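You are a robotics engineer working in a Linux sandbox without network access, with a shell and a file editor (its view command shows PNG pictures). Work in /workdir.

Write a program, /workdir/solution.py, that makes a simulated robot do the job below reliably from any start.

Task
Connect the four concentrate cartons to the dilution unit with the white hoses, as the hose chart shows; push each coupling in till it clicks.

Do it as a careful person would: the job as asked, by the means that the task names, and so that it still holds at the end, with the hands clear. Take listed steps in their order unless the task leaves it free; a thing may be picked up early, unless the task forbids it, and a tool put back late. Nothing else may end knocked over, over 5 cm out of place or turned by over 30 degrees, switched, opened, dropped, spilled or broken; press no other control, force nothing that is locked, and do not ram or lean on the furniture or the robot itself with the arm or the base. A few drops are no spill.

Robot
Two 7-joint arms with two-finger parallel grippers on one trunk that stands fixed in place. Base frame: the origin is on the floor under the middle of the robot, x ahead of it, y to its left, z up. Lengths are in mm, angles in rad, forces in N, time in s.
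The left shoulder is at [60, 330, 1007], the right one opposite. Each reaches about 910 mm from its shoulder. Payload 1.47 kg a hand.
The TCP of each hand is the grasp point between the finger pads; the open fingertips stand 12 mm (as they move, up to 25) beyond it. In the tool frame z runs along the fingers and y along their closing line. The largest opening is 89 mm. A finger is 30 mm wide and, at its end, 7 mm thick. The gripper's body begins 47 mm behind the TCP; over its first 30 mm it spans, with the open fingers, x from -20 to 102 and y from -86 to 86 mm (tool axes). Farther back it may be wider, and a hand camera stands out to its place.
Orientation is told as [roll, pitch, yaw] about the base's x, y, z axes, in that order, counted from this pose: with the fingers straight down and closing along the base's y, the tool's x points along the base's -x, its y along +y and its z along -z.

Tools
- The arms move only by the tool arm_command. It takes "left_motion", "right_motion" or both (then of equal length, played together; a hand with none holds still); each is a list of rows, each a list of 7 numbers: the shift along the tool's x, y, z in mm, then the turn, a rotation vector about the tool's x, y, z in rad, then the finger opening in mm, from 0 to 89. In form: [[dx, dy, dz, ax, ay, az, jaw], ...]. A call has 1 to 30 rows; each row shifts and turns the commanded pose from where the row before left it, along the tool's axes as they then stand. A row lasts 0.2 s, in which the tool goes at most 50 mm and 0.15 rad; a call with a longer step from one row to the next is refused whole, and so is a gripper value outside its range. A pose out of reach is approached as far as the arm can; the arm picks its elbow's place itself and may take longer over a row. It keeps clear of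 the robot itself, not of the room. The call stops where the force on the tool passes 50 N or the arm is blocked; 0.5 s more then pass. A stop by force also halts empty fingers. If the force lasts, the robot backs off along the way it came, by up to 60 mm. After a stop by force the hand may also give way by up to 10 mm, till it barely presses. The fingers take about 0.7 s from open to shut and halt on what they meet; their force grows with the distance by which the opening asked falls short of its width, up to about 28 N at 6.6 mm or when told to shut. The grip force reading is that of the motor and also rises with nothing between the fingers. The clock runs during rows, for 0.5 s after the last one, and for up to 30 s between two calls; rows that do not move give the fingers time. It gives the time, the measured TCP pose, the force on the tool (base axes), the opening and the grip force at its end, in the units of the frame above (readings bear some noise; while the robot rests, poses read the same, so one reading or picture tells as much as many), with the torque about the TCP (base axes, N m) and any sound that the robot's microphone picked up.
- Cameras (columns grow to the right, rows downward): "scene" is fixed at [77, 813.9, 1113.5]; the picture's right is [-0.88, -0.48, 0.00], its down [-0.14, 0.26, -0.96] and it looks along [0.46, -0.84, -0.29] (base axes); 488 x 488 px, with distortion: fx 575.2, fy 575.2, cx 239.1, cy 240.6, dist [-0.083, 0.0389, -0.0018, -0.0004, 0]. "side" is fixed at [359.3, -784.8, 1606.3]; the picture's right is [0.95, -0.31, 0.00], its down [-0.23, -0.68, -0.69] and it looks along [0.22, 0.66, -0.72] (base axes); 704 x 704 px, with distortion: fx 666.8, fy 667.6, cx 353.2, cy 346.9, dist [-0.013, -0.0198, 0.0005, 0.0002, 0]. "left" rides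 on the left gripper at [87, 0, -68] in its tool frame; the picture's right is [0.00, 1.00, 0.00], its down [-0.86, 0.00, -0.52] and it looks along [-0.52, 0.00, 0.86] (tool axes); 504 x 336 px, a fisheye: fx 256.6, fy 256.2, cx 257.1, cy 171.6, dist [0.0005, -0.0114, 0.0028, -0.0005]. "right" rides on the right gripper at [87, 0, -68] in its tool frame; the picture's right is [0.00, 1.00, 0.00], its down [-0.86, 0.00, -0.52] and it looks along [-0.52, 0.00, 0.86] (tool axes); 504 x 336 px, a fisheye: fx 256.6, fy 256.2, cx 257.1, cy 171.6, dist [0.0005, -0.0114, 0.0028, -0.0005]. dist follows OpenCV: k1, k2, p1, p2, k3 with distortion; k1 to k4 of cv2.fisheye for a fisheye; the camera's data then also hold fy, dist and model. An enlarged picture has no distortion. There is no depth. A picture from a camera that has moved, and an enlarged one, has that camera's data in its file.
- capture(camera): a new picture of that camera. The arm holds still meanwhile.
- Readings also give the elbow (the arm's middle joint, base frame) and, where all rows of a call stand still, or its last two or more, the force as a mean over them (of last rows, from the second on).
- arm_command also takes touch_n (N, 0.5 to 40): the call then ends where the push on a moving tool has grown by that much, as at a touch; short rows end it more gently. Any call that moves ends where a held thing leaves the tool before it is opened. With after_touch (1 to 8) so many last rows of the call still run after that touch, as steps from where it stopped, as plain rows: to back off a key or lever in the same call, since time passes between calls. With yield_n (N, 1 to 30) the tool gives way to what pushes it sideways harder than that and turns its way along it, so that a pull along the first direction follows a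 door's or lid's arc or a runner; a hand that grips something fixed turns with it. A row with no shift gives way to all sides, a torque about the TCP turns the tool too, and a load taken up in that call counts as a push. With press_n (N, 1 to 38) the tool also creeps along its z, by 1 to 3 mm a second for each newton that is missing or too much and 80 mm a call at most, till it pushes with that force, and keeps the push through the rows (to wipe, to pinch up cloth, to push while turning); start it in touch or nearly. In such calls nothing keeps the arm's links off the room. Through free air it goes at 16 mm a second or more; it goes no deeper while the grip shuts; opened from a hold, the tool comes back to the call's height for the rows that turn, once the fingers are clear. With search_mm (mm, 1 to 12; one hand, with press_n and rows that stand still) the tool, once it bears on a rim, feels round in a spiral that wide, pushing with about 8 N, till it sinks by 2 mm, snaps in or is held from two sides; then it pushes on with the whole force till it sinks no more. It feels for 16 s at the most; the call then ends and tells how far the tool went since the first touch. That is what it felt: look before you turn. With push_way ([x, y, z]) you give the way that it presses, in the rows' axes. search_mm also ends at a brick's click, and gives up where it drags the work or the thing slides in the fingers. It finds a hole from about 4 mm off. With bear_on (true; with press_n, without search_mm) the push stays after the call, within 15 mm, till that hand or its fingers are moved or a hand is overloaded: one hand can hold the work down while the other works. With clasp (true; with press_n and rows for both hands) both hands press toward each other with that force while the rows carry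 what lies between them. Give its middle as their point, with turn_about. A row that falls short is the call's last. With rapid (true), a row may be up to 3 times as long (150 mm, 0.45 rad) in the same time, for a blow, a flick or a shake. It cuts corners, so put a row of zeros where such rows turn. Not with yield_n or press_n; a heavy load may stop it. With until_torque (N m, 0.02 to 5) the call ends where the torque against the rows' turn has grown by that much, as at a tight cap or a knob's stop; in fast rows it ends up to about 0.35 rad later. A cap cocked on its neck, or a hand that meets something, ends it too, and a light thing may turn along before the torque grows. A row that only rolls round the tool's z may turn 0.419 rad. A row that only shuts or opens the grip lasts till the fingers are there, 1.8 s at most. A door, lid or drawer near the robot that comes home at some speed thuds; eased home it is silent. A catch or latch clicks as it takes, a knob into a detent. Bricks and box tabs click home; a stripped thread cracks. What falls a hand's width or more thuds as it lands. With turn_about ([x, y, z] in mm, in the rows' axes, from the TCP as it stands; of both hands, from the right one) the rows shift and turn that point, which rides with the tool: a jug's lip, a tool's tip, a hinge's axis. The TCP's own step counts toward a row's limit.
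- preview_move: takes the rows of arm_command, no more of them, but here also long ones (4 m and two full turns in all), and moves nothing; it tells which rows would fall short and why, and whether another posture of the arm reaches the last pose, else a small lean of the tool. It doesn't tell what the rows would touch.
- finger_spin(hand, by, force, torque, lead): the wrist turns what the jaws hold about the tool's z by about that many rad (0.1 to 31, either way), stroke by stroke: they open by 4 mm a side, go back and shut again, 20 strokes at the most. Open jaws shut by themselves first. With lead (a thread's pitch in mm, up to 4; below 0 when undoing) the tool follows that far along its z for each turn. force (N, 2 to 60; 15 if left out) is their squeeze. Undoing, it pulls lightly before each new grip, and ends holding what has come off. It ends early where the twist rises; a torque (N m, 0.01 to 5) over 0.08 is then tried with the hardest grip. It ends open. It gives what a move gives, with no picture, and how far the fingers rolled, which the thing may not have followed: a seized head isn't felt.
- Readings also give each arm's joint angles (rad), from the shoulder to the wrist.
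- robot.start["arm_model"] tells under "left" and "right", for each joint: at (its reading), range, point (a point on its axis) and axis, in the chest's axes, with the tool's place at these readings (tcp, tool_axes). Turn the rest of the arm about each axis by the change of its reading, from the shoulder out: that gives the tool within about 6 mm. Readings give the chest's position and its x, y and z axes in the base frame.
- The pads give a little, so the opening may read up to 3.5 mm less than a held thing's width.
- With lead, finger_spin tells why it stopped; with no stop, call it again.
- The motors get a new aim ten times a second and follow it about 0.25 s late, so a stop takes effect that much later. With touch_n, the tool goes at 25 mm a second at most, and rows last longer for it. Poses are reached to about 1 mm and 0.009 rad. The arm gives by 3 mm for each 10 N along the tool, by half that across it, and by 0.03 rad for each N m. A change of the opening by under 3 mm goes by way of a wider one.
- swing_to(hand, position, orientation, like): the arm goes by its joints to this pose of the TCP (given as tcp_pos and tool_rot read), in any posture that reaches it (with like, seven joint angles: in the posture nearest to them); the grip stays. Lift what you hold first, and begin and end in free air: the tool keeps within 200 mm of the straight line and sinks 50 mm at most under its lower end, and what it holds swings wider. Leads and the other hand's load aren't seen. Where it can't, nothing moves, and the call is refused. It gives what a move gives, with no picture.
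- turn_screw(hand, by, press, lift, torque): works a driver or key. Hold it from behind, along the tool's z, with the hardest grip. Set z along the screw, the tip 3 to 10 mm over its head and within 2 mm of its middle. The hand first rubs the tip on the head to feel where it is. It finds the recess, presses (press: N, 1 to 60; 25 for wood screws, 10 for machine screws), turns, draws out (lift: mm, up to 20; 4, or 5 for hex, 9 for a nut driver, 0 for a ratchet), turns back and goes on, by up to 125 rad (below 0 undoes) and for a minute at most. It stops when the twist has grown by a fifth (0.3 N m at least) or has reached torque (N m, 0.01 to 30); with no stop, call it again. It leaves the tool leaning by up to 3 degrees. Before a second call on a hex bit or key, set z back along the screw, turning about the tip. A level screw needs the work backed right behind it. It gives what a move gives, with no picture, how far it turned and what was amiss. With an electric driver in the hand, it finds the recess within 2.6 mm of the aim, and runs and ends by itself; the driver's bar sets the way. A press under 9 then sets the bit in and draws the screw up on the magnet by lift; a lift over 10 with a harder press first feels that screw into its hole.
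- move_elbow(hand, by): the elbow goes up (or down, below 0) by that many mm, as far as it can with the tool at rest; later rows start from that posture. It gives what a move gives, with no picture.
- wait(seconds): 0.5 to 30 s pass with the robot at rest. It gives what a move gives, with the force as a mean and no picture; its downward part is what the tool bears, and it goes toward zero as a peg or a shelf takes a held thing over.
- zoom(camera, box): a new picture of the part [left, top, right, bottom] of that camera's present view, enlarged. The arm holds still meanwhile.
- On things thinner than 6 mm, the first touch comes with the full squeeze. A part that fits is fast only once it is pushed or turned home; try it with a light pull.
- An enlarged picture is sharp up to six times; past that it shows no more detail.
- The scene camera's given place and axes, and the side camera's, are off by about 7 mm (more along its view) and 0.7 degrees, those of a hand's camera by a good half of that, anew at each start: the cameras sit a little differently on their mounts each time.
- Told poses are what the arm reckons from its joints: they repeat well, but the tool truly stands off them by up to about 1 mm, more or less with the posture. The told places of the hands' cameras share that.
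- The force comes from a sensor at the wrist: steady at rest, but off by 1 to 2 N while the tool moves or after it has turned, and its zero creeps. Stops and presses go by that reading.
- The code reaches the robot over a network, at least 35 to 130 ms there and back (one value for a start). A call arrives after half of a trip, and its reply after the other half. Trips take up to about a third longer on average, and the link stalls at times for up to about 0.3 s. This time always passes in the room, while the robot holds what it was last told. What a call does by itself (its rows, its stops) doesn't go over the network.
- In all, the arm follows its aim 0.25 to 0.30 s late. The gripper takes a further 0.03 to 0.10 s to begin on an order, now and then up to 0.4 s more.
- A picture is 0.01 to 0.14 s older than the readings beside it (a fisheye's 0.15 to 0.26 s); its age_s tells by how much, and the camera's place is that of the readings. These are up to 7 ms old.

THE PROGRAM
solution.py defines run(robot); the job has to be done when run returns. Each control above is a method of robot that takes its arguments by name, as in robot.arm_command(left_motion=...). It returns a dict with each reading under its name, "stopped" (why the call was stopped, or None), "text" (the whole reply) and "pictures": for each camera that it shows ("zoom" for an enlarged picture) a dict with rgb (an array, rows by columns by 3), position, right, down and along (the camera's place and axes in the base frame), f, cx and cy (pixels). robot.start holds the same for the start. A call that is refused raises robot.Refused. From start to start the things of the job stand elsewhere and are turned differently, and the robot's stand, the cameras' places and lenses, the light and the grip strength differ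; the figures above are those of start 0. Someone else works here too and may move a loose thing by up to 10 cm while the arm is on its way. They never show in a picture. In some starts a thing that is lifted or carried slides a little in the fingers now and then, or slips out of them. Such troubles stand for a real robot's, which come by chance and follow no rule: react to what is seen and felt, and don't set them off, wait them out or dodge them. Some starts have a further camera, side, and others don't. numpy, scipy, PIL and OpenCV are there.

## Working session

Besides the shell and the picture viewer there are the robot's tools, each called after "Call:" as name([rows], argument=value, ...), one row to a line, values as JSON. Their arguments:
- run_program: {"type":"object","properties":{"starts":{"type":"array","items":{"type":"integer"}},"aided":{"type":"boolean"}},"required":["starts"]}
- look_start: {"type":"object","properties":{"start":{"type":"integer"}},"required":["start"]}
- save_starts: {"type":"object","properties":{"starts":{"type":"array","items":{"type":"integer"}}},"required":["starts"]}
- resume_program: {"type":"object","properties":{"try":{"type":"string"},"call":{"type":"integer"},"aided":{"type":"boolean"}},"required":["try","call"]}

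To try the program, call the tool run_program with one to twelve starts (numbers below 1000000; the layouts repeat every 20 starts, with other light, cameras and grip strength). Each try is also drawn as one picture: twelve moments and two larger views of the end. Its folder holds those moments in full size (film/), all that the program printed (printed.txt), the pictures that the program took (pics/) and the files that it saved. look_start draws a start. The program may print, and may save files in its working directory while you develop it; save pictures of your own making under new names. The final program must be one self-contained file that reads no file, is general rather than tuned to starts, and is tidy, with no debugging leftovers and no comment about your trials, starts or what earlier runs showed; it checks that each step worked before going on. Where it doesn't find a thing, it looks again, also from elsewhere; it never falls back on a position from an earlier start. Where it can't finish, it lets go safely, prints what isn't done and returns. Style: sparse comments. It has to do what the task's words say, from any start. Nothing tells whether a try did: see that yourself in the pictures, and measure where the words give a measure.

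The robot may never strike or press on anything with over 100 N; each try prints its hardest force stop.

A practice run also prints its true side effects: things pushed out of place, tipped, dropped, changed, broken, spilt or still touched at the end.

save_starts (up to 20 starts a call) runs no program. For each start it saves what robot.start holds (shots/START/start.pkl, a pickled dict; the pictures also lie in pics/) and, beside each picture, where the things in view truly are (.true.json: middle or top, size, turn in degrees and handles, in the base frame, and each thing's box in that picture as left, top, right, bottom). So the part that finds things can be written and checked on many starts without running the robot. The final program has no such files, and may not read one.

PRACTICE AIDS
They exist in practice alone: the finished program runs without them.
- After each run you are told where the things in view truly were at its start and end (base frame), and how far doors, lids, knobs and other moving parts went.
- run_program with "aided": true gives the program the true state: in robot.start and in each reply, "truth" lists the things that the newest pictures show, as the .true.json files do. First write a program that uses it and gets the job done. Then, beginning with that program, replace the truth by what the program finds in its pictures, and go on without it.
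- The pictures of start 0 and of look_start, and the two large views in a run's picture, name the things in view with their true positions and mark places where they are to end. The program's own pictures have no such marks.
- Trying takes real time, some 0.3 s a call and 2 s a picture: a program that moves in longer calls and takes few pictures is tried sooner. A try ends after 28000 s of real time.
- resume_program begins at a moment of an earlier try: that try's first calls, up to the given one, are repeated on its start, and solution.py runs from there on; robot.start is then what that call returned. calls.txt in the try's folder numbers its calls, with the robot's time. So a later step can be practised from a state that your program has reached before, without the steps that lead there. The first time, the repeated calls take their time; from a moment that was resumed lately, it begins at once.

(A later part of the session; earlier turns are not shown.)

Call:
resume_program(try="017_start29", call=199)

```text
start 29: the program crashed; ended at 324 s after 1 calls; force stops 0; side effects: mixer hose b is still touched; picture: runs/019_start29/film.png
truly, at the start (base frame, mm): white suction hose middle [410.0, 419.0, 734.0]; orange hose coupling middle [531.0, 417.0, 737.0], turned -100.0 degrees; orange hose coupling middle [524.0, 379.0, 737.0], turned -100.0 degrees; white suction hose middle [419.0, 314.0, 734.0]; orange hose coupling middle [539.0, 336.0, 737.0], turned -89.0 degrees; orange hose coupling middle [540.0, 297.0, 737.0], turned -89.0 degrees; white suction hose middle [413.0, 251.0, 734.0]; orange hose coupling middle [535.0, 253.0, 737.0], turned -98.0 degrees; orange hose coupling middle [529.0, 214.0, 737.0], turned -98.0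 degrees; white suction hose middle [437.0, 144.0, 734.0]; orange hose coupling middle [555.0, 173.0, 737.0], turned -85.0 degrees; orange hose coupling middle [558.0, 134.0, 737.0], turned -85.0 degrees; yellow concentrate carton middle [700.0, 6.0, 813.0], turned -90.0 degrees; dilution unit middle [700.0, -160.0, 834.0], turned -90.0 degrees
truly, at the end (base frame, mm): white suction hose middle [410.0, 419.0, 734.0]; orange hose coupling middle [531.0, 417.0, 737.0], turned -100.0 degrees; orange hose coupling middle [524.0, 379.0, 737.0], turned -100.0 degrees; white suction hose middle [512.0, 14.0, 750.0]; orange hose coupling middle [643.0, 6.0, 785.0], turned -90.0 degrees; orange hose coupling middle [603.0, -41.0, 738.0], turned -95.0 degrees; white suction hose middle [542.0, -205.0, 768.0]; orange hose coupling middle [643.0, -82.0, 786.0], turned -89.0 degrees; orange hose coupling middle [643.0, -326.0, 785.0], turned -91.0 degrees; white suction hose middle [535.0, -330.0, 761.0]; orange hose coupling middle [642.0, -238.0, 786.0], turned -89.0 degrees; orange hose coupling middle [643.0, -422.0, 786.0], turned -90.0 degrees; yellow concentrate carton middle [700.0, 6.0, 813.0], turned -90.0 degrees; dilution unit middle [700.0, -160.0, 834.0], turned -90.0 degrees; dilution board middle [693.0, -160.0, 769.0], turned -90.0 degrees; red concentrate carton middle [700.0, 102.0, 813.0], turned -90.0 degrees
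truly, parts that move: white spray button slides from 0 (shut) to 5 (open) mm: -0 at the start, -0 to -0 on the way, -0 at the end; blue spray button slides from 0 (shut) to 5 (open) mm: -0 at the start, -0 to -0 on the way, -0 at the end; dip tube of the white head turns from -32 (shut) to 32 (open) degrees: -0.1 at the start, -0.1 to -0.1 on the way, -0.1 at the end
Traceback (most recent call last):
  File "solution.py", line 1228, in run
    _run(_Count(robot)); log('END', sorted(_J[0].plugged)); print('plugged', len(_J[0].plugged))
    ~~~~^^^^^^^^^^^^^^^
  File "solution.py", line 1144, in run
    job.work()
    ~~~~~~~~^^
  File "solution.py", line 1232, in _work
    axes=leaning(b.yaw,LEAN); out,left,h=b.local(a.position)
                 ^^^^^
AttributeError: 'NoneType' object has no attribute 'yaw'
```

```bash
cd /workdir && cat mk.sh ed.py && cat src/a_head.py src/e_arms.py
```

```text
#!/bin/bash
# mk.sh [final | state.pkl]
cd /workdir
if [ "$1" = final ]; then cat src/*.py > solution.py; else cat src/*.py dbg.py > solution.py; fi
if [[ "$1" == *.pkl ]]; then echo "RESUME = '$(base64 -w0 $1)'" >> solution.py; fi
python -m py_compile solution.py && wc -l solution.py
def sub(f,a,b):
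    s=open(f).read(); assert s.count(a)==1,(s.count(a),a); open(f,'w').write(s.replace(a,b))
def between(f,a,z,b):
    s=open(f).read(); i=s.index(a); j=s.index(z,i+1) if z else len(s); open(f,'w').write(s[:i]+b+s[j:])
A,B,C,D,E,F=['/workdir/src/'+n+'.py' for n in ('a_head','b_board','c_hoses','d_grasp','e_arms','f_job')]
"""Connects the four concentrate cartons to the dilution unit as the hose chart shows."""
import itertools
from contextlib import suppress
from dataclasses import dataclass
from functools import cached_property

import cv2
import numpy as np
from scipy import ndimage
from scipy.optimize import least_squares
from scipy.signal import lfilter
from scipy.spatial import cKDTree
from scipy.spatial.transform import Rotation

HANDS = {"right": -1, "left": 1}
UP = np.array([0.0, 0.0, 1.0])

# Sizes of the parts in mm. Sockets are counted from left to right along the board.
SOCKETS = np.array([262.0, 166.0, 78.0, 26.0, -26.0, -78.0, -166.0, -262.0])
SOCKET_NAMES = ("carton 1", "carton 2", "inlet A", "inlet B", "inlet C", "inlet D", "carton 3", "carton 4")
CARTONS, INLETS = (0, 1, 6, 7), (2, 3, 4, 5)
SOCKET_HEIGHT, RING_RADIUS, HOLE_RADIUS = 55.0, 11.7, 3.9
BOARD_LIP, BOARD_HALF = 27.0, 310.0
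# Places along a coupling's axis, from its middle.
RELIEF_END, BODY_REAR, BODY_FRONT, STEM_TIP = -25.5, -15.5, 11.5, 25.5
BODY_RADIUS, RELIEF_RADIUS, LATCH_TOP = 7.5, 3.7, 8.0
HOSE_RADIUS, HOSE_LENGTH = 2.75, 380.0
FINGER_REACH, FINGER_HALF = 25.2, 14.5


class Trouble(Exception):
    """A step did not work out; the caller may look again and retry."""


def unit(v):
    return v / np.linalg.norm(v, axis=-1, keepdims=True)


def heading(yaw):
    return np.array([np.cos(yaw), np.sin(yaw), 0.0])


def leftward(yaw):
    return heading(yaw + np.pi / 2)


def wrap(angle):
    return (angle + np.pi) % (2 * np.pi) - np.pi


def rotation_of(rpy):
    return Rotation.from_euler("xyz", rpy).as_matrix() @ np.diag([-1.0, 1.0, -1.0])


def turn_between(axes, other):
    return Rotation.from_matrix(axes.T @ other).as_rotvec()


def leaning(yaw, lean):
    """Tool axes with the fingers down, their tips swung by `lean` toward `yaw`."""
    return rotation_of([0.0, -lean, yaw])


def ramp(value, zero, one):
    return np.clip((value - zero) / (one - zero), 0, 1)


def blur(image, sigma):
    return cv2.GaussianBlur(image, (0, 0), sigma)


def disc(radius):
    return cv2.getStructuringElement(cv2.MORPH_ELLIPSE, (2 * radius + 1,) * 2)


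class View:
    """A hand camera's picture; `mount` corrects the camera's told pose, `gain` its colour cast."""

    def __init__(self, picture, mount=np.zeros(6), gain=np.ones(3)):
        self.picture, self.gain = picture, gain
        told = unit(np.array([picture[k] for k in ("right", "down", "along")], float)).T
        self.position = np.asarray(picture["position"], float) + told @ mount[:3]
        self.axes = told @ Rotation.from_rotvec(mount[3:]).as_matrix()
        self.focal = np.array([picture["f"], picture.get("fy", picture["f"])])
        self.centre = np.array([picture["cx"], picture["cy"]])
        self.fisheye = picture["dist"] if picture.get("model") == "fisheye" else None
        self.size = np.array(np.shape(picture["rgb"])[1::-1])

    @cached_property
    def rgb(self):
        return (np.asarray(self.picture["rgb"]) * self.gain).astype(np.float32)

    @cached_property
    def pale(self):
        """Log brightness that is high only where the picture is whitish."""
        return np.log(blur(self.rgb, 0.6).min(axis=2) + 10)

    @cached_property
    def orange(self):
        """From 0 to 1, how far each pixel shows a coupling's colour, in shade or highlight."""
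        red, green, blue = np.moveaxis(blur(self.rgb, 0.8), 2, 0)
        blue = blue / np.sqrt(self.gain[2])
        hue = (green - blue) / np.maximum(red - blue, 1e-3)
        chroma = (red - green) * ramp(hue, 0.17, 0.26) * ramp(hue, 0.78, 0.68)
        nearby = np.maximum(cv2.dilate(chroma, disc(9)), 32)
        return ramp(chroma * (1 + 1.5 * ramp(green, 150, 210)) / nearby, 0.25, 0.7)

    def read(self, layer, points):
        return ndimage.map_coordinates(layer, np.moveaxis(self.project(points), -1, 0)[::-1], order=1, mode="nearest")

    def stretch(self, angle):
        return np.polyval([*self.fisheye[::-1], 1.0], angle * angle)

    def project(self, points):
        local = (np.asarray(points, float) - self.position) @ self.axes
        if self.fisheye is None:
            scale = 1 / np.maximum(local[..., 2], 1e-3)
        else:
            radius = np.hypot(local[..., 0], local[..., 1]) + 1e-9
            angle = np.arctan2(radius, local[..., 2])
            scale = angle * self.stretch(np.minimum(angle, 1.3)) / radius
        return local[..., :2] * scale[..., None] * self.focal + self.centre

    def rays(self, pixels):
        flat = (np.asarray(pixels, float) - self.centre) / self.focal
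        if self.fisheye is not None:
            angle = bent = np.linalg.norm(flat, axis=-1, keepdims=True) + 1e-9
            for _ in range(5):
                angle = bent / self.stretch(angle)
            flat = flat * np.tan(angle) / bent
        return unit(flat @ self.axes[:, :2].T + self.axes[:, 2])

    def on_plane(self, pixels, point, normal=UP):
        rays = self.rays(pixels)
        return self.position + rays * ((point - self.position) @ normal / (rays @ normal))[..., None]

    def sees(self, points, margin=2):
        pixels = self.project(points)
        return np.all((pixels > margin) & (pixels < self.size - 1 - margin), axis=-1)

    def sample(self, grid):
        """Colours at a rows x columns x 3 array of places; black outside the picture."""
        pixels = np.clip(self.project(grid), -9, 9999).astype(np.float32)
        return cv2.remap(self.rgb, pixels[..., 0], pixels[..., 1], cv2.INTER_LINEAR)


# ---------------------------------------------------------------- moving and looking

OPEN = 89.0
SHOULDER = np.array([60.0, 330.0, 1007.0])
ARM_LENGTH, WRIST_OFFSET, HAND_LENGTH = 632.0, 76.0, 247.0


def wrist_room(hand, inward, poses):
    """The least angle between a wrist and its stop, which lies where the hand points along the arm."""
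    x, y, z = np.array([position - HAND_LENGTH * axes[:, 2] - SHOULDER * [1, HANDS[hand], 1]
                        for position, axes in poses]).T
    if np.hypot(np.hypot(x, y) - WRIST_OFFSET, z).max() > ARM_LENGTH:
        return -np.inf
    yaws = np.array([np.arctan2(-axes[0, 1], axes[1, 1]) for _, axes in poses])
    return min((yaws - np.arctan2(y, x)) * HANDS[hand] * (-1 if inward else 1))


class Arms:
    """Moves one hand at a time through (position, axes) poses, while the other one is parked."""

    def __init__(self, robot):
        self.robot = robot
        self.state = robot.wait(seconds=0.5)
        self.hand = "left"
        self.jaw = OPEN
        self.mount = {hand: np.zeros(6) for hand in HANDS}
        self.gain = {hand: np.ones(3) for hand in HANDS}
        self.clicks = 0

    @property
    def position(self):
        return np.array(self.state[self.hand + "_tcp_pos"], float)

    @property
    def axes(self):
        return rotation_of(self.state[self.hand + "_tool_rot"])

    @property
    def joints(self):
        return [float(angle) for angle in self.state[self.hand + "_joint angles"]]

    @property
    def inward(self):
        """Whether the wrist is on that side of its stop from which it turns toward the other arm."""
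        return self.joints[6] > 0

    @property
    def width(self):
        return float(self.state[self.hand + "_width"])

    @property
    def holding(self):
        return self.jaw == 0 and self.width > 1.5

    def steps(self, poses, pace, turn_pace=0.14, ease=1):
        """Tool-frame steps through the poses; changes of speed are spread over `ease` steps."""
        path = [(self.position, self.axes)]
        for goal, goal_axes in poses:
            position, axes = path[-1]
            turn = turn_between(axes, goal_axes)
            count = int(max(np.linalg.norm(goal - position) / pace, np.linalg.norm(turn) / turn_pace)) + 1
            path += [(position + share * (goal - position), axes @ Rotation.from_rotvec(share * turn).as_matrix())
                     for share in np.arange(1, count + 1) / count]
        positions, frames = zip(*(path + path[-1:] * (ease - 1)))
        shifts = lfilter(np.ones(ease), ease, np.diff(positions, axis=0), axis=0)
        return [np.r_[a.T @ shift, turn_between(a, b)] for shift, a, b in zip(shifts, frames, frames[1:])]

    def motion(self, steps):
        return {self.hand + "_motion": [[*map(float, step), float(self.jaw)] for step in steps]}

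    def reaches(self, poses):
        try:
            reply = self.robot.preview_move(**self.motion(self.steps(poses, 400.0, 1.0)))
        except self.robot.Refused:
            return False
        return "fall short" not in reply["text"]

    def command(self, steps, **options):
        for first in range(0, len(steps), 30):
            self.state = self.robot.arm_command(**self.motion(steps[first:first + 30]), **options)
            self.clicks += any(word in str(self.state.get("heard", "")) for word in ("snap", "click"))
            if self.state["stopped"] or "out of reach" in self.state["text"]:
                break
        return self.state["stopped"]

    def move(self, *poses, pace=45.0, ease=1, jaw=None, within=8.0):
        """Goes through the poses at `pace` mm a row and comes to rest at the last."""
        self.jaw = self.jaw if jaw is None else jaw
        for _ in range(3):
            points = np.array([self.position] + [position for position, _ in poses])
            stopped = self.command(self.steps(poses, pace, ease=ease) + [np.zeros(6)])
            if stopped:
                raise Trouble(stopped)
            gaps = np.linalg.norm(points - self.position, axis=1)
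            twist = np.linalg.norm(turn_between(self.axes, poses[-1][1]))
            if gaps[-1] < within and twist < 0.03 + within / 500:
                return
            poses = poses[np.argmin(gaps[:-1] + gaps[1:] - np.linalg.norm(np.diff(points, axis=0), axis=1)):]
        if gaps[-1] > 8 or twist > 0.06:
            raise Trouble(f"the {self.hand} hand fell short of its goal")

    def feel(self, shift, force, pace=4.0):
        """Goes straight by `shift`; True if the hand met something on the way."""
        steps = self.steps([(self.position + shift, self.axes)], pace)
        return bool(self.command(steps, touch_n=force))

    def grip(self, jaw):
        self.jaw = jaw
        self.command([np.zeros(6)])

    def swing(self, position, orientation, like):
        with suppress(self.robot.Refused):
            self.state = self.robot.swing_to(hand=self.hand, position=position.tolist(),
                                             orientation=list(orientation), like=like)

    def straighten(self):
        """In free air, swings the elbow back from wherever a joint's limit has pushed it."""
        first, second, third, fourth, _, sixth, seventh = self.joints
        if abs(third) > 0.35:
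            self.swing(self.position, self.state[self.hand + "_tool_rot"],
                       [wrap(first + third), float(second * np.cos(third)), 0.0, fourth, 0.0, sixth, seventh])

    def park(self, inward=False):
        side = HANDS[self.hand]
        position, yaws = np.array([340.0, side * 470, 1100.0]), {False: side * 0.68, True: side * 0.24}
        self.move((position, leaning(yaws[self.inward], 0)))
        if self.inward != inward or abs(self.joints[2]) > 0.35:
            self.swing(position, [0.0, 0.0, yaws[inward]], [-0.46, -0.6, 0.0, 2.2, 0.0, 1.55, 2.9 if inward else -2.9])

    def use(self, hand, inward=False):
        if hand != self.hand:
            self.park()
            self.hand = hand
        if inward != self.inward:
            self.park(inward)

    def get_ready(self, poses):
        """Takes a hand, and a side of its wrist's stop, that can go through the poses; False if none can."""
        for hand in HANDS:
            rooms = [wrist_room(hand, inward, poses) for inward in (False, True)]
            if max(rooms) > -0.65:
                self.use(hand, bool(rooms[0] < min(-0.35, rooms[1])))
                if self.reaches(poses):
                    return True
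        return False

    def view(self, picture):
        return View(picture, self.mount[self.hand], self.gain[self.hand])

    def look(self):
        return self.view(self.robot.capture(camera=self.hand)["pictures"][self.hand])

    def zoom(self, whole, points):
        """An enlarged picture of that part of the present view `whole` which holds the points."""
        pixels = np.clip(whole.project(points), 0, whole.size)
        box = [int(v) for v in (*pixels.min(axis=0), *pixels.max(axis=0))]
        return self.view(self.robot.zoom(camera=self.hand, box=box)["pictures"]["zoom"])
```

```bash
cd /workdir && cat src/f_job.py
```

```text
# ---------------------------------------------------------------- the job

WAIT_OUT, WAIT_ASIDE = 85.0, 42.0
DRAG_LIFT, FREE_LIFT, HOVER = 14.0, 355.0, 75.0
# Where the camera hand stands for a survey: out from the board, to the side, over the table.
HIGH_STANDS = ((205, 0, 420), (150, -70, 380), (230, 70, 380))
LOW_STANDS = ((170, 140, 260), (170, -140, 260), (130, 0, 200))


def corners(middle, half):
    return middle + half * np.array([[-1, -1, 0], [-1, 1, 0], [1, -1, 0], [1, 1, 0]])


def touches(coupling, other):
    """Whether the hose of `coupling` meets the coupling `other` or its leg."""
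    hose = np.concatenate([outline(end)[:, :2] for end in (coupling, coupling.mate) if end])
    return cKDTree(hose).query(outline(other)[:, :2])[0].min() < 5


class Job:
    """Lays one hose after the other before its left socket, then plugs in its two ends."""

    def __init__(self, robot):
        self.arms = Arms(robot)
        self.mishaps = (Trouble, robot.Refused)
        self.board = None
        self.pairs = []
        self.plugged = set()
        self.focus = None
        self.others = []
        self.missed = []
        self.failures = self.clearings = 0

    def left_of(self, coupling):
        return self.board.local(coupling.middle)[1]

    # Getting the bearings

    def search_board(self):
        self.arms.use("right")
        for y, yaw, lean in ((-230, 0, 0.5), (-230, 0, 0.2), (0, 0.3, 0.5), (-400, -0.4, 0.5), (50, 0.8, 0.4)):
            self.arms.move((np.array([360.0, y, 1080.0]), leaning(yaw, lean)), jaw=OPEN)
            self.board = find_board(self.arms.look())
            if self.board:
                return
        raise Trouble("the sockets are nowhere to be seen")

    def look_from(self, out, left, height, yaw, lean):
        pose = self.board.place(out, left, height), leaning(self.board.yaw + yaw, lean)
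        self.arms.move(pose, jaw=OPEN, within=np.inf)
        if height > 300:
            self.arms.straighten()
        return self.arms.look()

    def calibrate(self, left, yaw, trust):
        """Finds the working hand's camera mount and colour cast from views of the sockets."""
        arms, sightings = self.arms, []
        for out, aside, height, turn, lean in ((130, 70, 140, -0.5, 0.4), (85, 0, 130, 0, 0.2),
                                               (130, -70, 140, 0.5, 0.4), (210, 0, 320, 0, 0.65)):
            view = self.look_from(out, left + aside, height, yaw + turn, lean)
            sightings.append((view.picture, spot_rings(view, self.board, 22)))
        if sum(len(rings) >= 3 for _, rings in sightings) < 3:
            raise Trouble("too few sockets show to measure the board")
        arms.mount[arms.hand], board, error = fit_mount(sightings, self.board, trust)
        if error > 1.5:
            raise Trouble("the views of the board disagree")
        picture, rings = max(sightings[:3], key=lambda sighting: len(sighting[1]))
        arms.gain[arms.hand] = white_gain(View(picture, arms.mount[arms.hand]), board, rings)
        return board

    def touch_table(self):
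        arms, board = self.arms, self.board
        arms.move((board.place(110, 60, FINGER_REACH + 25), leaning(board.yaw - 0.3, 0)), jaw=20)
        if not arms.feel(-50 * UP, 3, pace=3):
            raise Trouble("the table is not where it seems")
        board.foot[2] = arms.position[2] - FINGER_REACH
        self.rise()

    def get_bearings(self):
        self.search_board()
        self.touch_table()
        self.board = self.calibrate(60, -0.2, [0, 0, 3, 0])
        for stand in ((210, 0, 320, 0, 0.7), (160, 60, 290, -0.1, 0.8), (200, -60, 380, 0, 0.6)):
            chart = read_chart(self.look_from(*stand), self.board)
            if chart:
                break
        else:
            raise Trouble("the hose chart cannot be read")
        self.pairs = sorted((tuple(sorted(pair)) for pair in chart), reverse=True)
        self.arms.use("left")
        self.calibrate(250, -0.35, [0.5, 0.5, 0.5, 200])

    # Finding hoses and holds

    def stands(self):
        """After each failure the first look is from elsewhere, which shifts glare and shadows."""
        return HIGH_STANDS[self.failures % len(HIGH_STANDS)], *LOW_STANDS

    def survey(self, left, stand):
        """The loose couplings, with their legs, on the stretch of table round `left`."""
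        arms, board = self.arms, self.board
        out, aside, height = stand
        y = board.place(out, left, 0)[1]
        arms.use("left" if y + aside + (90 if arms.hand == "left" else -90) > 0 else "right")
        whole = self.look_from(out, left + aside + np.clip(y, -300, 300) - y, height, 0, -0.1)
        region = corners(board.place(155, left, 0), np.array([245, 270, 0]))
        wide = arms.zoom(whole, region)
        places = orange_places(wide, board, region[0], region[-1])
        if not len(places):
            return []
        low, high = places.min(axis=0) - 45, places.max(axis=0) + 45
        near = arms.zoom(whole, corners((low + high) / 2, np.maximum((high - low) / 2, 150)))
        couplings = find_couplings(near, board, low, high)
        trace_hoses(wide, board, couplings, region[0], region[-1])
        return couplings

    def find_loose(self):
        stretches = [self.focus] * (self.focus is not None) + [440, 60, -320]
        for stand, left in itertools.product(self.stands(), stretches):
            couplings = self.survey(left, stand)
            if couplings:
                return couplings
        raise Trouble("no loose hose is in sight")

    def grasps(self, ends, couplings, lift=DRAG_LIFT):
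        """The holds on any of `ends`, the best first."""
        fixed = [plugged_outline(self.board, a, b if b in self.plugged else a)
                 for pair in self.pairs for a, b in (pair, pair[::-1]) if a in self.plugged]
        grasps = []
        for end in ends:
            discs = fixed + [outline(other) for other in couplings if other is not end]
            grasps += grasps_of(end, np.concatenate([np.zeros((0, 3))] + discs), self.board)
        return sorted(grasps, key=lambda grasp: self.drawback(grasp, lift))

    def drawback(self, grasp, lift=DRAG_LIFT):
        """A hose is best dragged by a coupling, and best lifted near its bend, where it cannot hook others."""
        misses = sum(np.linalg.norm(grasp.point[:2] - point[:2]) < 25 for point in self.missed)
        if lift == DRAG_LIFT:
            place = 25 * (not grasp.on_body) + 0.2 * grasp.setback
        else:
            place = 25 + 0.6 * abs(grasp.setback - 140)
        return place + 25 * max(3 - grasp.gaps.min(), 0) + 45 * misses

    def descent(self, grasp):
        return [grasp.approach(self.board.table + height) for height in (HOVER, 0)]

    def plugging_grasp(self, coupling, couplings, index):
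        """A hold, with the hand ready for it, by which a coupling can be plugged in as it lies; or None."""
        home = self.board.place(20, SOCKETS[index], SOCKET_HEIGHT + 20), leaning(self.board.yaw, LEAN)
        for grasp in self.grasps([coupling], couplings):
            if grasp.on_body and self.drawback(grasp) < 60 and self.arms.get_ready(self.descent(grasp) + [home]):
                return grasp
        return None

    # Handling

    def rise(self):
        arms = self.arms
        for height, jaw in ((25, arms.jaw), (HOVER + 15, max(arms.jaw, 36))):
            lift = self.board.table + FINGER_REACH + height - arms.position[2]
            if lift > 0:
                arms.move((arms.position + lift * UP, arms.axes), pace=20, jaw=jaw)

    def aim(self, grasp):
        """Corrects a grasp by a picture from just above it."""
        view = self.arms.look()
        low, high = grasp.point - 45, grasp.point + 45
        if grasp.on_body:
            for seen in find_couplings(view, self.board, low, high):
                if np.linalg.norm(seen.middle - grasp.coupling.middle) < 10 and abs(wrap(seen.yaw - grasp.yaw)) < 0.3:
                    grasp.point, grasp.yaw = seen.along(-grasp.setback), seen.yaw
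                    return
        else:
            shifts = np.arange(-6, 6.1, 0.5)[:, None] * leftward(grasp.yaw)
            lines = grasp.point + shifts[:, None] + np.arange(-14, 15, 2)[:, None] * heading(grasp.yaw)
            fits = hose_evidence(view, self.board, low, high)(lines[..., :2].reshape(-1, 2), grasp.yaw)
            fits = ndimage.gaussian_filter1d(fits.reshape(len(shifts), -1).mean(axis=1), 2)
            if fits.max() > 0.5:
                grasp.point = grasp.point + shifts[fits.argmax()]
                return
        raise Trouble("the hose is not where it was")

    def pick(self, grasp):
        arms, table = self.arms, self.board.table
        self.missed.append(grasp.point)
        arms.move(grasp.approach(table + HOVER), jaw=grasp.opening)
        self.aim(grasp)
        arms.move(grasp.approach(table + 66), grasp.approach(table + 26), pace=15, within=1.0)
        arms.feel(-32 * UP, 3)
        height = arms.position[2] - grasp.approach(table)[0][2]
        if height > 3.5:
            raise Trouble("the fingers did not get down to the table")
        arms.move((arms.position + max(1.2 if grasp.on_body else 0.6, -2 - height) * UP, arms.axes))
        arms.grip(0)
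        if not -3.5 < arms.width - grasp.width < 1.5:
            arms.grip(grasp.opening)
            raise Trouble("the fingers did not close on the part alone")
        self.missed.clear()

    def let_go(self):
        """Lays down whatever is held, in front of the board, and lifts the hand."""
        arms, board = self.arms, self.board
        if arms.holding:
            out, left, height = board.local(arms.position)
            with suppress(Trouble):
                if height > FINGER_REACH + 25:
                    arms.move(*[(board.place(max(out, 75), left, z), arms.axes) for z in (height, FINGER_REACH + 25)],
                              pace=20)
                arms.feel((FINGER_REACH + 4 - board.local(arms.position)[2]) * UP, 3)
        if arms.jaw == 0:
            arms.grip(arms.width + 14)
        self.rise()

    def carry_path(self, grasp, left, lift, out):
        """Poses that lay a held hose down with its coupling at (`out`, `left`), facing the board."""
        board = self.board
        now, end = board.local(grasp.point)[1], out + grasp.setback
        if lift == DRAG_LIFT:
            stops = [(end + 30, now, lift), (end + 30, left - 12, lift), (end, left, lift)]
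        else:
            # The ends hang well inside the table's edge and are drawn flat as they land.
            hang = max(out - 40 * (not grasp.coupling.mate), min(grasp.setback + 10, 125))
            stops = [(hang, now, lift), (hang, left, lift), (max(hang + 45, end - 50), left, lift / 2),
                     (end + 30, left, DRAG_LIFT), (end, left, DRAG_LIFT)]
        return ([grasp.approach(board.table + min(lift, 40))]
                + [grasp.pose(board.place(*stop[:2], 0), board.yaw + 0.12, board.table + stop[2]) for stop in stops])

    def shift(self, options, out=WAIT_OUT):
        """Carries out the first (grasp, left, lift) that a hand reaches, or a part of its way."""
        arms, board = self.arms, self.board
        for grasp, goal, lift in options[:16]:
            now = board.local(grasp.point)[1]
            for left in np.linspace(goal, now, int(abs(goal - now) / 60) + 1, endpoint=False):
                if arms.get_ready(self.descent(grasp) + self.carry_path(grasp, left, lift, out)):
                    self.pick(grasp)
                    try:
                        arms.move(*self.carry_path(grasp, left, lift, out), pace=30, ease=6)
                    finally:
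                        self.focus = board.local(arms.position)[1] + 90
                    self.let_go()
                    return
        raise Trouble("no hand can take hold of the hose")

    def sight_socket(self, index):
        """Where along the board a socket shows from close by."""
        view = self.arms.look()
        rings = spot_rings(view, self.board, 6, likeness=0.7)
        if index not in rings:
            return SOCKETS[index]
        return self.board.local(view.on_plane(rings[index], self.board.foot, self.board.inward))[1]

    def push_home(self):
        """Pushes the held coupling in, feeling for the hole if need be; True once it is latched."""
        arms, inward = self.arms, self.board.inward
        clicks = arms.clicks
        arms.feel(38 * inward, 17)
        for force, radius in ((18, 7), (25, 11)):
            if arms.clicks == clicks and arms.holding:
                arms.command([np.zeros(6)] * 3, press_n=force, search_mm=radius, push_way=(inward @ arms.axes).tolist())
        return arms.clicks > clicks or (arms.feel(-18 * inward, 4, pace=2) and arms.holding)

    def plug(self, grasp, index):
        """Picks a coupling up, carries it over the plugged ones and pushes it into its socket."""
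        arms, board = self.arms, self.board
        self.pick(grasp)
        axes = leaning(board.yaw, LEAN)
        out, left, height = board.local(arms.position)
        level, front = height - BODY_RADIUS + SOCKET_HEIGHT, STEM_TIP + grasp.setback + 12.5
        aside = SOCKETS[index] + np.copysign(80, left + 40 - SOCKETS[index])
        arms.move((board.place(max(out, front + 30), left, level + 25), arms.axes),
                  (board.place(front + 30, aside, level + 25), axes), pace=22)
        left = self.sight_socket(index)
        arms.move(*[(board.place(front + back, left, level + up), axes) for back, up in ((25, 25), (14, 0), (0, 0))],
                  pace=20, within=0.7)
        if not self.push_home():
            raise Trouble("the coupling did not click")
        self.plugged.add(index)
        arms.grip(28)
        arms.move((arms.position - 8 * board.inward, axes), (board.place(front + 5, left, level + 45), axes), pace=20)

    # Steps of the job

    def lift_for(self, end, couplings, goal):
        """A hose is dragged if it can trail freely behind the held end, else it is lifted clear."""
        if not end.is_right or (self.left_of(end) < goal and self.left_of(end.mate) < goal + 35):
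            return FREE_LIFT
        others = [other for other in couplings if other not in (end, end.mate)]
        hindered = any(touches(end, other) or goal < self.left_of(other) < self.left_of(end) for other in others)
        return FREE_LIFT if hindered else DRAG_LIFT

    def bring_hose(self, couplings, spot):
        """Moves the handiest hose so that its right end lies at `spot`."""
        def cost(grasp):
            end = grasp.coupling
            way = abs(np.mean([self.left_of(part) for part in (end, end.mate) if part]) - spot)
            return self.drawback(grasp, lifts[end]) + way + 20 * (not end.is_right) + 65 * (not end.mate)

        lifts = {end: self.lift_for(end, couplings, spot) for end in couplings}
        self.shift([(grasp, spot + 30 * (not grasp.coupling.is_right), lifts[grasp.coupling])
                    for grasp in sorted(self.grasps(couplings, couplings), key=cost)])

    def start_hose(self, index):
        """Plugs in a hose's left end if the hose lies ready and alone, else works toward that."""
        couplings, spot = self.find_loose(), SOCKETS[index] - WAIT_ASIDE
        right = next((end for end in couplings if end.is_right and -25 < self.left_of(end) - spot < 20
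                      and 45 < self.board.local(end.middle)[0] < 160 and abs(wrap(end.yaw - self.board.yaw)) < 0.7), None)
        if not right:
            self.bring_hose(couplings, spot)
            return
        others = [other for other in couplings if other not in (right, right.mate)]
        strays = [other for other in others if touches(right, other) or self.left_of(other) < spot + 110]
        if strays and self.clearings < 4:
            self.clearings += 1
            self.shift([(grasp, max(spot + 280, 290), FREE_LIFT) for grasp in self.grasps(strays, couplings)])
        elif grasp := self.plugging_grasp(right.mate, couplings, index):
            self.others = [other.middle for other in others]
            self.plug(grasp, index)
        else:
            self.shift([(grasp, spot + 110, DRAG_LIFT) for grasp in self.grasps([right.mate], couplings)])
        self.focus = spot + 90

    def find_free_end(self, anchor, target):
        """The loose end of the hose that is plugged into socket `anchor`, and all couplings round it."""
        board = self.board
        between = board.place(WAIT_OUT, (SOCKETS[anchor] + SOCKETS[target]) / 2, 0)
        for stand, left in itertools.product(self.stands(), (SOCKETS[anchor] - 20, SOCKETS[target] + 40)):
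            couplings = self.survey(left, stand)
            ends = [end for end in couplings if not end.mate
                    and np.linalg.norm(end.leg[-1] - board.socket(anchor)) < HOSE_LENGTH / 2 + 100
                    and all(np.linalg.norm(end.middle - other) > 15 for other in self.others)]
            if ends:
                return min(ends, key=lambda end: np.linalg.norm(end.middle - between)), couplings
        raise Trouble("the hose's free end does not show")

    def finish_hose(self, anchor, target):
        """Plugs in the free end of the hose in socket `anchor`, or moves it to where that can be done."""
        end, couplings = self.find_free_end(anchor, target)
        if grasp := self.plugging_grasp(end, couplings, target):
            self.plug(grasp, target)
            return
        # The hose stays on its own side of the plugged leg, or it would spring back.
        forward = self.board.place(60, SOCKETS[anchor], 0) - end.leg[-1]
        spot = SOCKETS[anchor] + np.copysign(WAIT_ASIDE, np.cross(forward, end.leg[-18] - end.leg[-1])[2])
        self.shift([(grasp, spot, DRAG_LIFT) for grasp in self.grasps([end], couplings)], 62)

    def connect(self, first, second):
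        self.clearings = 0
        for _ in range(30):
            try:
                if first in self.plugged:
                    self.finish_hose(first, second)
                elif second in self.plugged:
                    self.finish_hose(second, first)
                else:
                    self.start_hose(first)
            except self.mishaps as mishap:
                self.recover(mishap)
            if {first, second} <= self.plugged:
                self.focus = min([self.board.local(other)[1] + 170 for other in self.others] + [440])
                return
        raise Trouble("a hose could not be connected")

    def recover(self, mishap):
        print("Trying again:", mishap)
        self.failures += 1
        if self.board:
            with suppress(*self.mishaps):
                self.let_go()

    def seated(self):
        """The sockets in which a coupling shows."""
        arms, board, seen = self.arms, self.board, set()
        arms.use("right")
        for left in (130, -130):
            view = self.look_from(130, left, 260, 0, 0.1)
            bodies = board.place(np.arange(8, 25, 4), SOCKETS[:, None], SOCKET_HEIGHT)
            shown = view.read(view.orange, bodies) * view.sees(bodies)
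            seen.update(np.flatnonzero(shown.mean(axis=1) > 0.65).tolist())
        return seen

    def unfinished(self):
        return [pair for pair in self.pairs if not set(pair) <= self.plugged]

    def work(self):
        for _ in range(3):
            try:
                self.get_bearings()
                break
            except self.mishaps as mishap:
                self.recover(mishap)
        else:
            raise Trouble("the board and its chart could not be measured")
        for _ in range(2):
            for pair in self.unfinished():
                self.connect(*pair)
            self.plugged &= self.seated()
            if not self.unfinished():
                return


def run(robot):
    job = Job(robot)
    try:
        job.work()
    except job.mishaps as mishap:
        print("Giving up:", mishap)
    with suppress(*job.mishaps):
        if job.board:
            job.let_go()
        job.arms.park()
    for first, second in job.unfinished():
        print(f"Not connected: {SOCKET_NAMES[first]} and {SOCKET_NAMES[second]}")
    if not job.pairs:
        print("No hose is connected")
```

```bash
cd /workdir && cat src/c_hoses.py src/d_grasp.py
```

```text
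# ---------------------------------------------------------------- couplings and hoses

@dataclass(eq=False)
class Coupling:
    """A loose coupling; `leg` runs from its relief along the hose to the middle of the bend."""
    middle: np.ndarray
    yaw: float
    score: float
    leg: np.ndarray = None
    mate: "Coupling" = None
    is_right: bool = None

    def along(self, distance):
        return self.middle + np.asarray(distance, float)[..., None] * heading(self.yaw)


def coupling_scores(view, middles, yaws):
    """How well a level coupling at each pose explains the picture, from 0 to about 1."""
    axes = np.stack([np.cos(yaws), np.sin(yaws), np.zeros_like(yaws)], axis=-1)
    sight = unit(middles - view.position)
    sideways = unit(np.cross(axes, sight))
    cosine = np.sum(axes * sight, axis=-1, keepdims=True)
    slant = cosine / np.sqrt(1 - cosine ** 2)

    def read(layer, along, across):
        along = np.broadcast_to(along, (len(middles), np.shape(along)[-1]))
        points = (middles[:, None, None] + along[:, :, None, None] * axes[:, None, None]
                  + np.array(across, float)[:, None] * sideways[:, None, None])
        return view.read(layer, points).mean(axis=(1, 2))

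    # Seen at a slant, the rim of a round part covers what lies beyond it.
    front = BODY_FRONT + 5.7 * np.abs(slant)
    rear = BODY_REAR + np.where(slant > 0, 5.0, 7.0) * slant
    joint = RELIEF_END + np.where(slant > 0, 2.6, 3.7) * slant
    flank, stub = np.arange(-12.0, 4, 3), np.arange(-41.0, -30, 2.5)
    body = read(view.orange, np.arange(-10.0, 10, 3), [-4.5, 0, 4.5])
    sides = read(view.orange, flank, [-6.2, 6.2]) - read(view.orange, flank, [-8.8, 8.8])
    ends = (read(view.orange, front - [0.6, 1.8], [-4, 4]) - read(view.orange, front + [0.6, 1.8], [-4, 4])
            + read(view.orange, rear + [0.6, 1.8], [0]) - read(view.orange, rear - [0.6, 1.8], [0]))
    relief = read(view.pale, joint - [0.7, 2, 4], [-1, 1]) - read(view.pale, joint + [0.7, 2, 4], [-2, 0, 2])
    hose = read(view.pale, stub, [-1.2, 1.2]) - read(view.pale, stub, [-4.5, 4.5])
    return body * (0.2 + 0.2 * sides + 0.1 * ends + 0.25 * np.tanh(relief) + 0.15 * np.tanh(1.5 * hose))


def settle_coupling(view, middle, yaw):
    offsets = np.array(list(itertools.product(range(-2, 3), repeat=3)), float)
    for size in (0.8, 0.3):
        middles, yaws = middle + size * offsets * [1, 1, 0], yaw + 0.05 * size * offsets[:, 2]
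        scores = coupling_scores(view, middles, yaws)
        middle, yaw = middles[scores.argmax()], yaws[scores.argmax()]
    weights = np.exp((scores - scores.max()) / 0.004)
    return Coupling(np.average(middles, 0, weights), wrap(np.average(yaws, 0, weights)), scores.max())


def level_grid(low, high, z, step):
    x, y = np.meshgrid(np.arange(low[0], high[0], step), np.arange(low[1], high[1], step), indexing="ij")
    return np.stack([x, y, np.full_like(x, z)], axis=-1)


def orange_places(view, board, low, high):
    """Places between the corners `low` and `high` where a small orange thing lies on the table."""
    grid = level_grid(low, high, board.table + BODY_RADIUS, 1.5)
    core = ndimage.binary_erosion((view.read(view.orange, grid) > 0.3) & view.sees(grid), iterations=2)
    local = board.local(grid)
    points = grid[core & ((local[..., 0] > 16) | (np.abs(local[..., 1]) > BOARD_HALF))]
    labels, count = ndimage.label(view.orange > 0.3)
    blob = ndimage.map_coordinates(labels, view.project(points).T[::-1], order=0)
    return points[np.bincount(blob, minlength=count + 1)[blob] < 900]


def find_couplings(view, board, low, high):
    points = orange_places(view, board, low, high)
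    if not len(points):
        return []
    turns = np.arange(48) * np.pi / 24
    scores = np.array([coupling_scores(view, points, np.full(len(points), yaw)) for yaw in turns])
    yaws, scores = turns[scores.argmax(axis=0)], scores.max(axis=0)
    found = []
    while scores.max() > 0.45:
        best = scores.argmax()
        coupling = settle_coupling(view, points[best], yaws[best])
        scores[best] = 0
        scores[cKDTree(coupling.along(np.arange(-14, 13, 2))).query(points)[0] < 10] = 0
        if coupling.score > 0.55:
            found.append(coupling)
    return found


def hose_evidence(view, board, low, high):
    """A function that tells, from 0 to 1, how much places on the table look like a hose's middle."""
    pale = view.read(view.pale, level_grid(low, high, board.table + 4, 1.0))
    thin = ramp(cv2.morphologyEx(pale, cv2.MORPH_TOPHAT, disc(7)), 0.05, 0.5)

    def evidence(points, directions):
        normal = np.stack([-np.sin(directions), np.cos(directions)], axis=-1)

        def at(layer, offset):
            return ndimage.map_coordinates(layer, (points + offset * normal - low[:2]).T, order=1, mode="nearest")

        middle = at(pale, 0)
        ridge = middle - np.maximum(np.minimum(at(pale, 2.6), at(pale, 4)), np.minimum(at(pale, -2.6), at(pale, -4)))
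        groove = np.minimum(at(pale, 5), at(pale, -5)) - 0.5 * (at(pale, 1.5) + at(pale, -1.5))
        lit = ramp(middle, 4.0, 4.4)
        return 0.5 * at(thin, 0) + 0.5 * np.tanh(np.maximum(ridge, 0) / 0.15) + 0.3 * lit * ramp(groove, 0.02, 0.15)

    return evidence


def follow_leg(coupling, evidence, taken=np.zeros((0, 2)), step=5.0):
    """Beam search along half a hose; returns the best paths, their last directions and scores."""
    count = int(round(HOSE_LENGTH / 2 / step))
    turns = np.linspace(-0.5, 0.5, 15)
    paths = coupling.along([RELIEF_END])[None, :, :2]
    directions, scores = np.array([coupling.yaw + np.pi]), np.zeros(1)
    for i in range(count):
        usual, spread = (0.2, 0.45) if i >= count - 7 else (0.0, 0.25)
        parents = np.repeat(np.arange(len(paths)), len(turns))
        turn = np.tile(turns, len(paths))
        directions = directions[parents] + turn
        stride = step * np.stack([np.cos(directions), np.sin(directions)], axis=-1)
        ends = paths[parents, -1] + stride
        share = np.where(cKDTree(taken).query(ends)[0] < 3.7, 0.15, 0.5)
        scores = (scores[parents] - ((np.abs(turn) - usual) / spread) ** 2
                  + share * (evidence(ends, directions) + evidence(ends - stride / 2, directions)))
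        order = np.argsort(-scores)
        cells = np.round(np.c_[ends / 1.5, directions / 0.12][order]).astype(np.int64) @ [1, 4096, 4096 ** 2]
        keep = order[np.sort(np.unique(cells, return_index=True)[1])[:600]]
        paths = np.concatenate([paths[parents[keep]], ends[keep, None]], axis=1)
        directions, scores = directions[keep], scores[keep]
    return paths, directions, scores / count


def follow_legs(couplings, evidence):
    """Of two legs that run along one strand, the one with the better other way has to take that."""
    beams = [follow_leg(coupling, evidence) for coupling in couplings]
    for pair in itertools.combinations(range(len(beams)), 2):
        paths = [beams[i][0][0] for i in pair]
        if np.sum(cKDTree(paths[0]).query(paths[1])[0] < 3) > 7:
            detours = {i: follow_leg(couplings[i], evidence, taken[:-6]) for i, taken in zip(pair, paths[::-1])}
            loser = max(pair, key=lambda i: detours[i][2][0] - beams[i][2][0])
            beams[loser] = detours[loser]
    return beams


def best_pairing(free, worth):
    """The disjoint pairs among the indices `free` with the largest total worth."""
    if len(free) < 2:
        return 0.0, []
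    options = [best_pairing(free[1:], worth)]
    for other in free[1:]:
        if (free[0], other) in worth:
            total, pairs = best_pairing([i for i in free[1:] if i != other], worth)
            options.append((total + worth[free[0], other], pairs + [(free[0], other)]))
    return max(options, key=lambda option: option[0])


def trace_hoses(view, board, couplings, low, high):
    """Gives each coupling its leg and, where two legs meet in a bend, its mate."""
    beams = follow_legs(couplings, hose_evidence(view, board, low - 60, high + 60))
    worth, choice = {}, {}
    for i, j in itertools.combinations(range(len(couplings)), 2):
        (paths_a, ways_a, scores_a), (paths_b, ways_b, scores_b) = beams[i], beams[j]
        gap = np.linalg.norm(paths_a[:, None, -1] - paths_b[None, :, -1], axis=-1)
        kink = np.abs(wrap(ways_a[:, None] - ways_b + np.pi))
        joined = (scores_a[:, None] + scores_b) / 2 - 0.013 * ((gap / 5) ** 2 + (kink / 0.5) ** 2)
        if joined.max() > 0.45:
            worth[i, j], choice[i, j] = joined.max(), np.unravel_index(joined.argmax(), joined.shape)
    picks = {}
    for i, j in best_pairing(list(range(len(couplings))), worth)[1]:
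        couplings[i].mate, couplings[j].mate = couplings[j], couplings[i]
        picks[i], picks[j] = choice[i, j]
    for i, coupling in enumerate(couplings):
        path = beams[i][0][picks.get(i, 0)]
        coupling.leg = np.c_[path, np.full(len(path), board.table + HOSE_RADIUS)]
    for coupling in couplings:
        if coupling.mate:
            forward = (coupling.middle + coupling.mate.middle) / 2 - coupling.leg[-1]
            coupling.is_right = bool(np.cross(forward, coupling.middle - coupling.mate.middle)[2] < 0)


def held_pitch(view, middle, yaw):
    """How far the nose of a held coupling has tipped up, judged from how long the coupling looks."""
    along = np.arange(-50, 70, 0.5)
    line = middle + along[:, None] * heading(yaw)
    strip = line[:, None] + np.linspace(-2, 2, 5)[:, None] * leftward(yaw)
    runs, count = ndimage.label(ndimage.binary_closing(view.read(view.orange, strip).mean(axis=1) > 0.4, iterations=6))
    if not count:
        return 0.0
    body = np.flatnonzero(runs == np.bincount(runs)[1:].argmax() + 1)
    steps = ndimage.gaussian_filter1d(view.read(view.pale, strip).mean(axis=1), 2, order=1)
    rays = unit(line[[steps[:max(body[0] - 8, 1)].argmin(), body[-1]]] - view.position)
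    pitches = np.linspace(-0.5, 0.8, 131)[:, None]
    axes = np.cos(pitches) * heading(yaw) + np.sin(pitches) * UP
    normals = np.cross(axes, leftward(yaw))
    ranges = (normals @ (middle - view.position)[:, None] + [RELIEF_RADIUS, LATCH_TOP]) / (normals @ rays.T)
    lengths = np.diff(ranges * (axes @ rays.T))
    return float(pitches[np.abs(lengths - (BODY_FRONT - RELIEF_END)).argmin(), 0])


# ---------------------------------------------------------------- grasps

LEAN = 0.2
BODY_SETBACKS = (8.0, 13.0)
FINGER_THICKNESS = 8.0
# Corners of the nearly shut gripper in the tool frame.
HULL = np.array([[x, side * y, z] for side in (-1, 1) for x, y, z in
                 ((-15, 22, 25), (15, 22, 25), (-20, 62, -47), (102, 62, -47), (-60, 18, -85), (-60, 18, -125))])


@dataclass(eq=False)
class Grasp:
    """A hold `setback` mm behind a coupling's middle, with `gaps` to the right and left pad."""
    coupling: Coupling
    setback: float
    point: np.ndarray
    yaw: float
    gaps: np.ndarray

    @property
    def on_body(self):
        return self.setback in BODY_SETBACKS

    @property
    def width(self):
        return 2 * (BODY_RADIUS if self.on_body else HOSE_RADIUS)

    @property
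    def opening(self):
        return self.width + np.maximum(self.gaps, 0).sum()

    def pose(self, point, yaw, floor):
        """The tool's pose with the pads round `point` and the fingertips at height `floor`."""
        lean = LEAN * self.on_body
        position = point - (FINGER_REACH - 3) * np.sin(lean) * heading(yaw)
        position[2] = floor + fingertip_drop(lean)
        return position, leaning(yaw, lean)

    def approach(self, floor):
        right, left = np.maximum(self.gaps, 0)
        return self.pose(self.point + (left - right) / 2 * leftward(self.yaw), self.yaw, floor)


def fingertip_drop(lean):
    return FINGER_REACH * np.cos(lean) + FINGER_HALF * np.sin(lean)


def clears_board(board, pose):
    """Whether the gripper stays in front of the board and of what stands in line with it."""
    out, left, height = board.local(pose[0] + HULL @ pose[1].T).T
    limit = np.where(np.abs(left) > BOARD_HALF, 20, np.where(height < 15, BOARD_LIP + 1, 6))
    return bool(np.all(out > limit))


def outline(coupling):
    """Rows of x, y and radius of discs that cover a coupling and its leg."""
    along = np.arange(-24.0, 25, 3)
    radii = np.where(along < BODY_REAR, 4.0, np.where(along < BODY_FRONT + 1, BODY_RADIUS, 2.5))
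    return np.r_[np.c_[coupling.along(along)[:, :2], radii],
                 np.c_[coupling.leg[:, :2], np.full(len(coupling.leg), HOSE_RADIUS)]]


def plugged_outline(board, index, other):
    """Discs that cover a hose on its way from one socket toward the other."""
    out = np.arange(0.0, 135, 4)
    left = SOCKETS[index] + (SOCKETS[other] - SOCKETS[index]) * np.interp(out, (40, 65, 100, 150), (0, 0.02, 0.12, 0.3))
    return np.c_[board.place(out, left, 0)[:, :2], np.where(out < 30, BODY_RADIUS, 4.0)]


def finger_gaps(point, yaw, radius, discs):
    """Gaps that put each finger midway between the part and whatever lies beside it."""
    along, across = ((discs[:, :2] - point[:2]) @ np.array([heading(yaw), leftward(yaw)])[:, :2].T).T
    room = np.abs(across) - discs[:, 2] - radius - FINGER_THICKNESS
    beside = np.abs(along) < FINGER_HALF + 4
    return np.array([room[beside & (side * across >= 0)].min(initial=13.0) / 2 for side in (-1, 1)])


def grasps_of(coupling, discs, board):
    """The ways to hold a coupling, or the hose behind it, among the things that `discs` cover."""
    holds = [(setback, coupling.along(-setback), coupling.yaw, BODY_RADIUS) for setback in BODY_SETBACKS]
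    for i in range(4, 32, 2):
        chord = coupling.leg[i - 3] - coupling.leg[i + 3]
        holds.append((5 * i - RELIEF_END, coupling.leg[i - 3:i + 4].mean(axis=0),
                      np.arctan2(chord[1], chord[0]), HOSE_RADIUS))
    grasps = [Grasp(coupling, setback, point, yaw, finger_gaps(point, yaw, radius, discs))
              for setback, point, yaw, radius in holds]
    return [grasp for grasp in grasps if clears_board(board, grasp.approach(board.table))]
```

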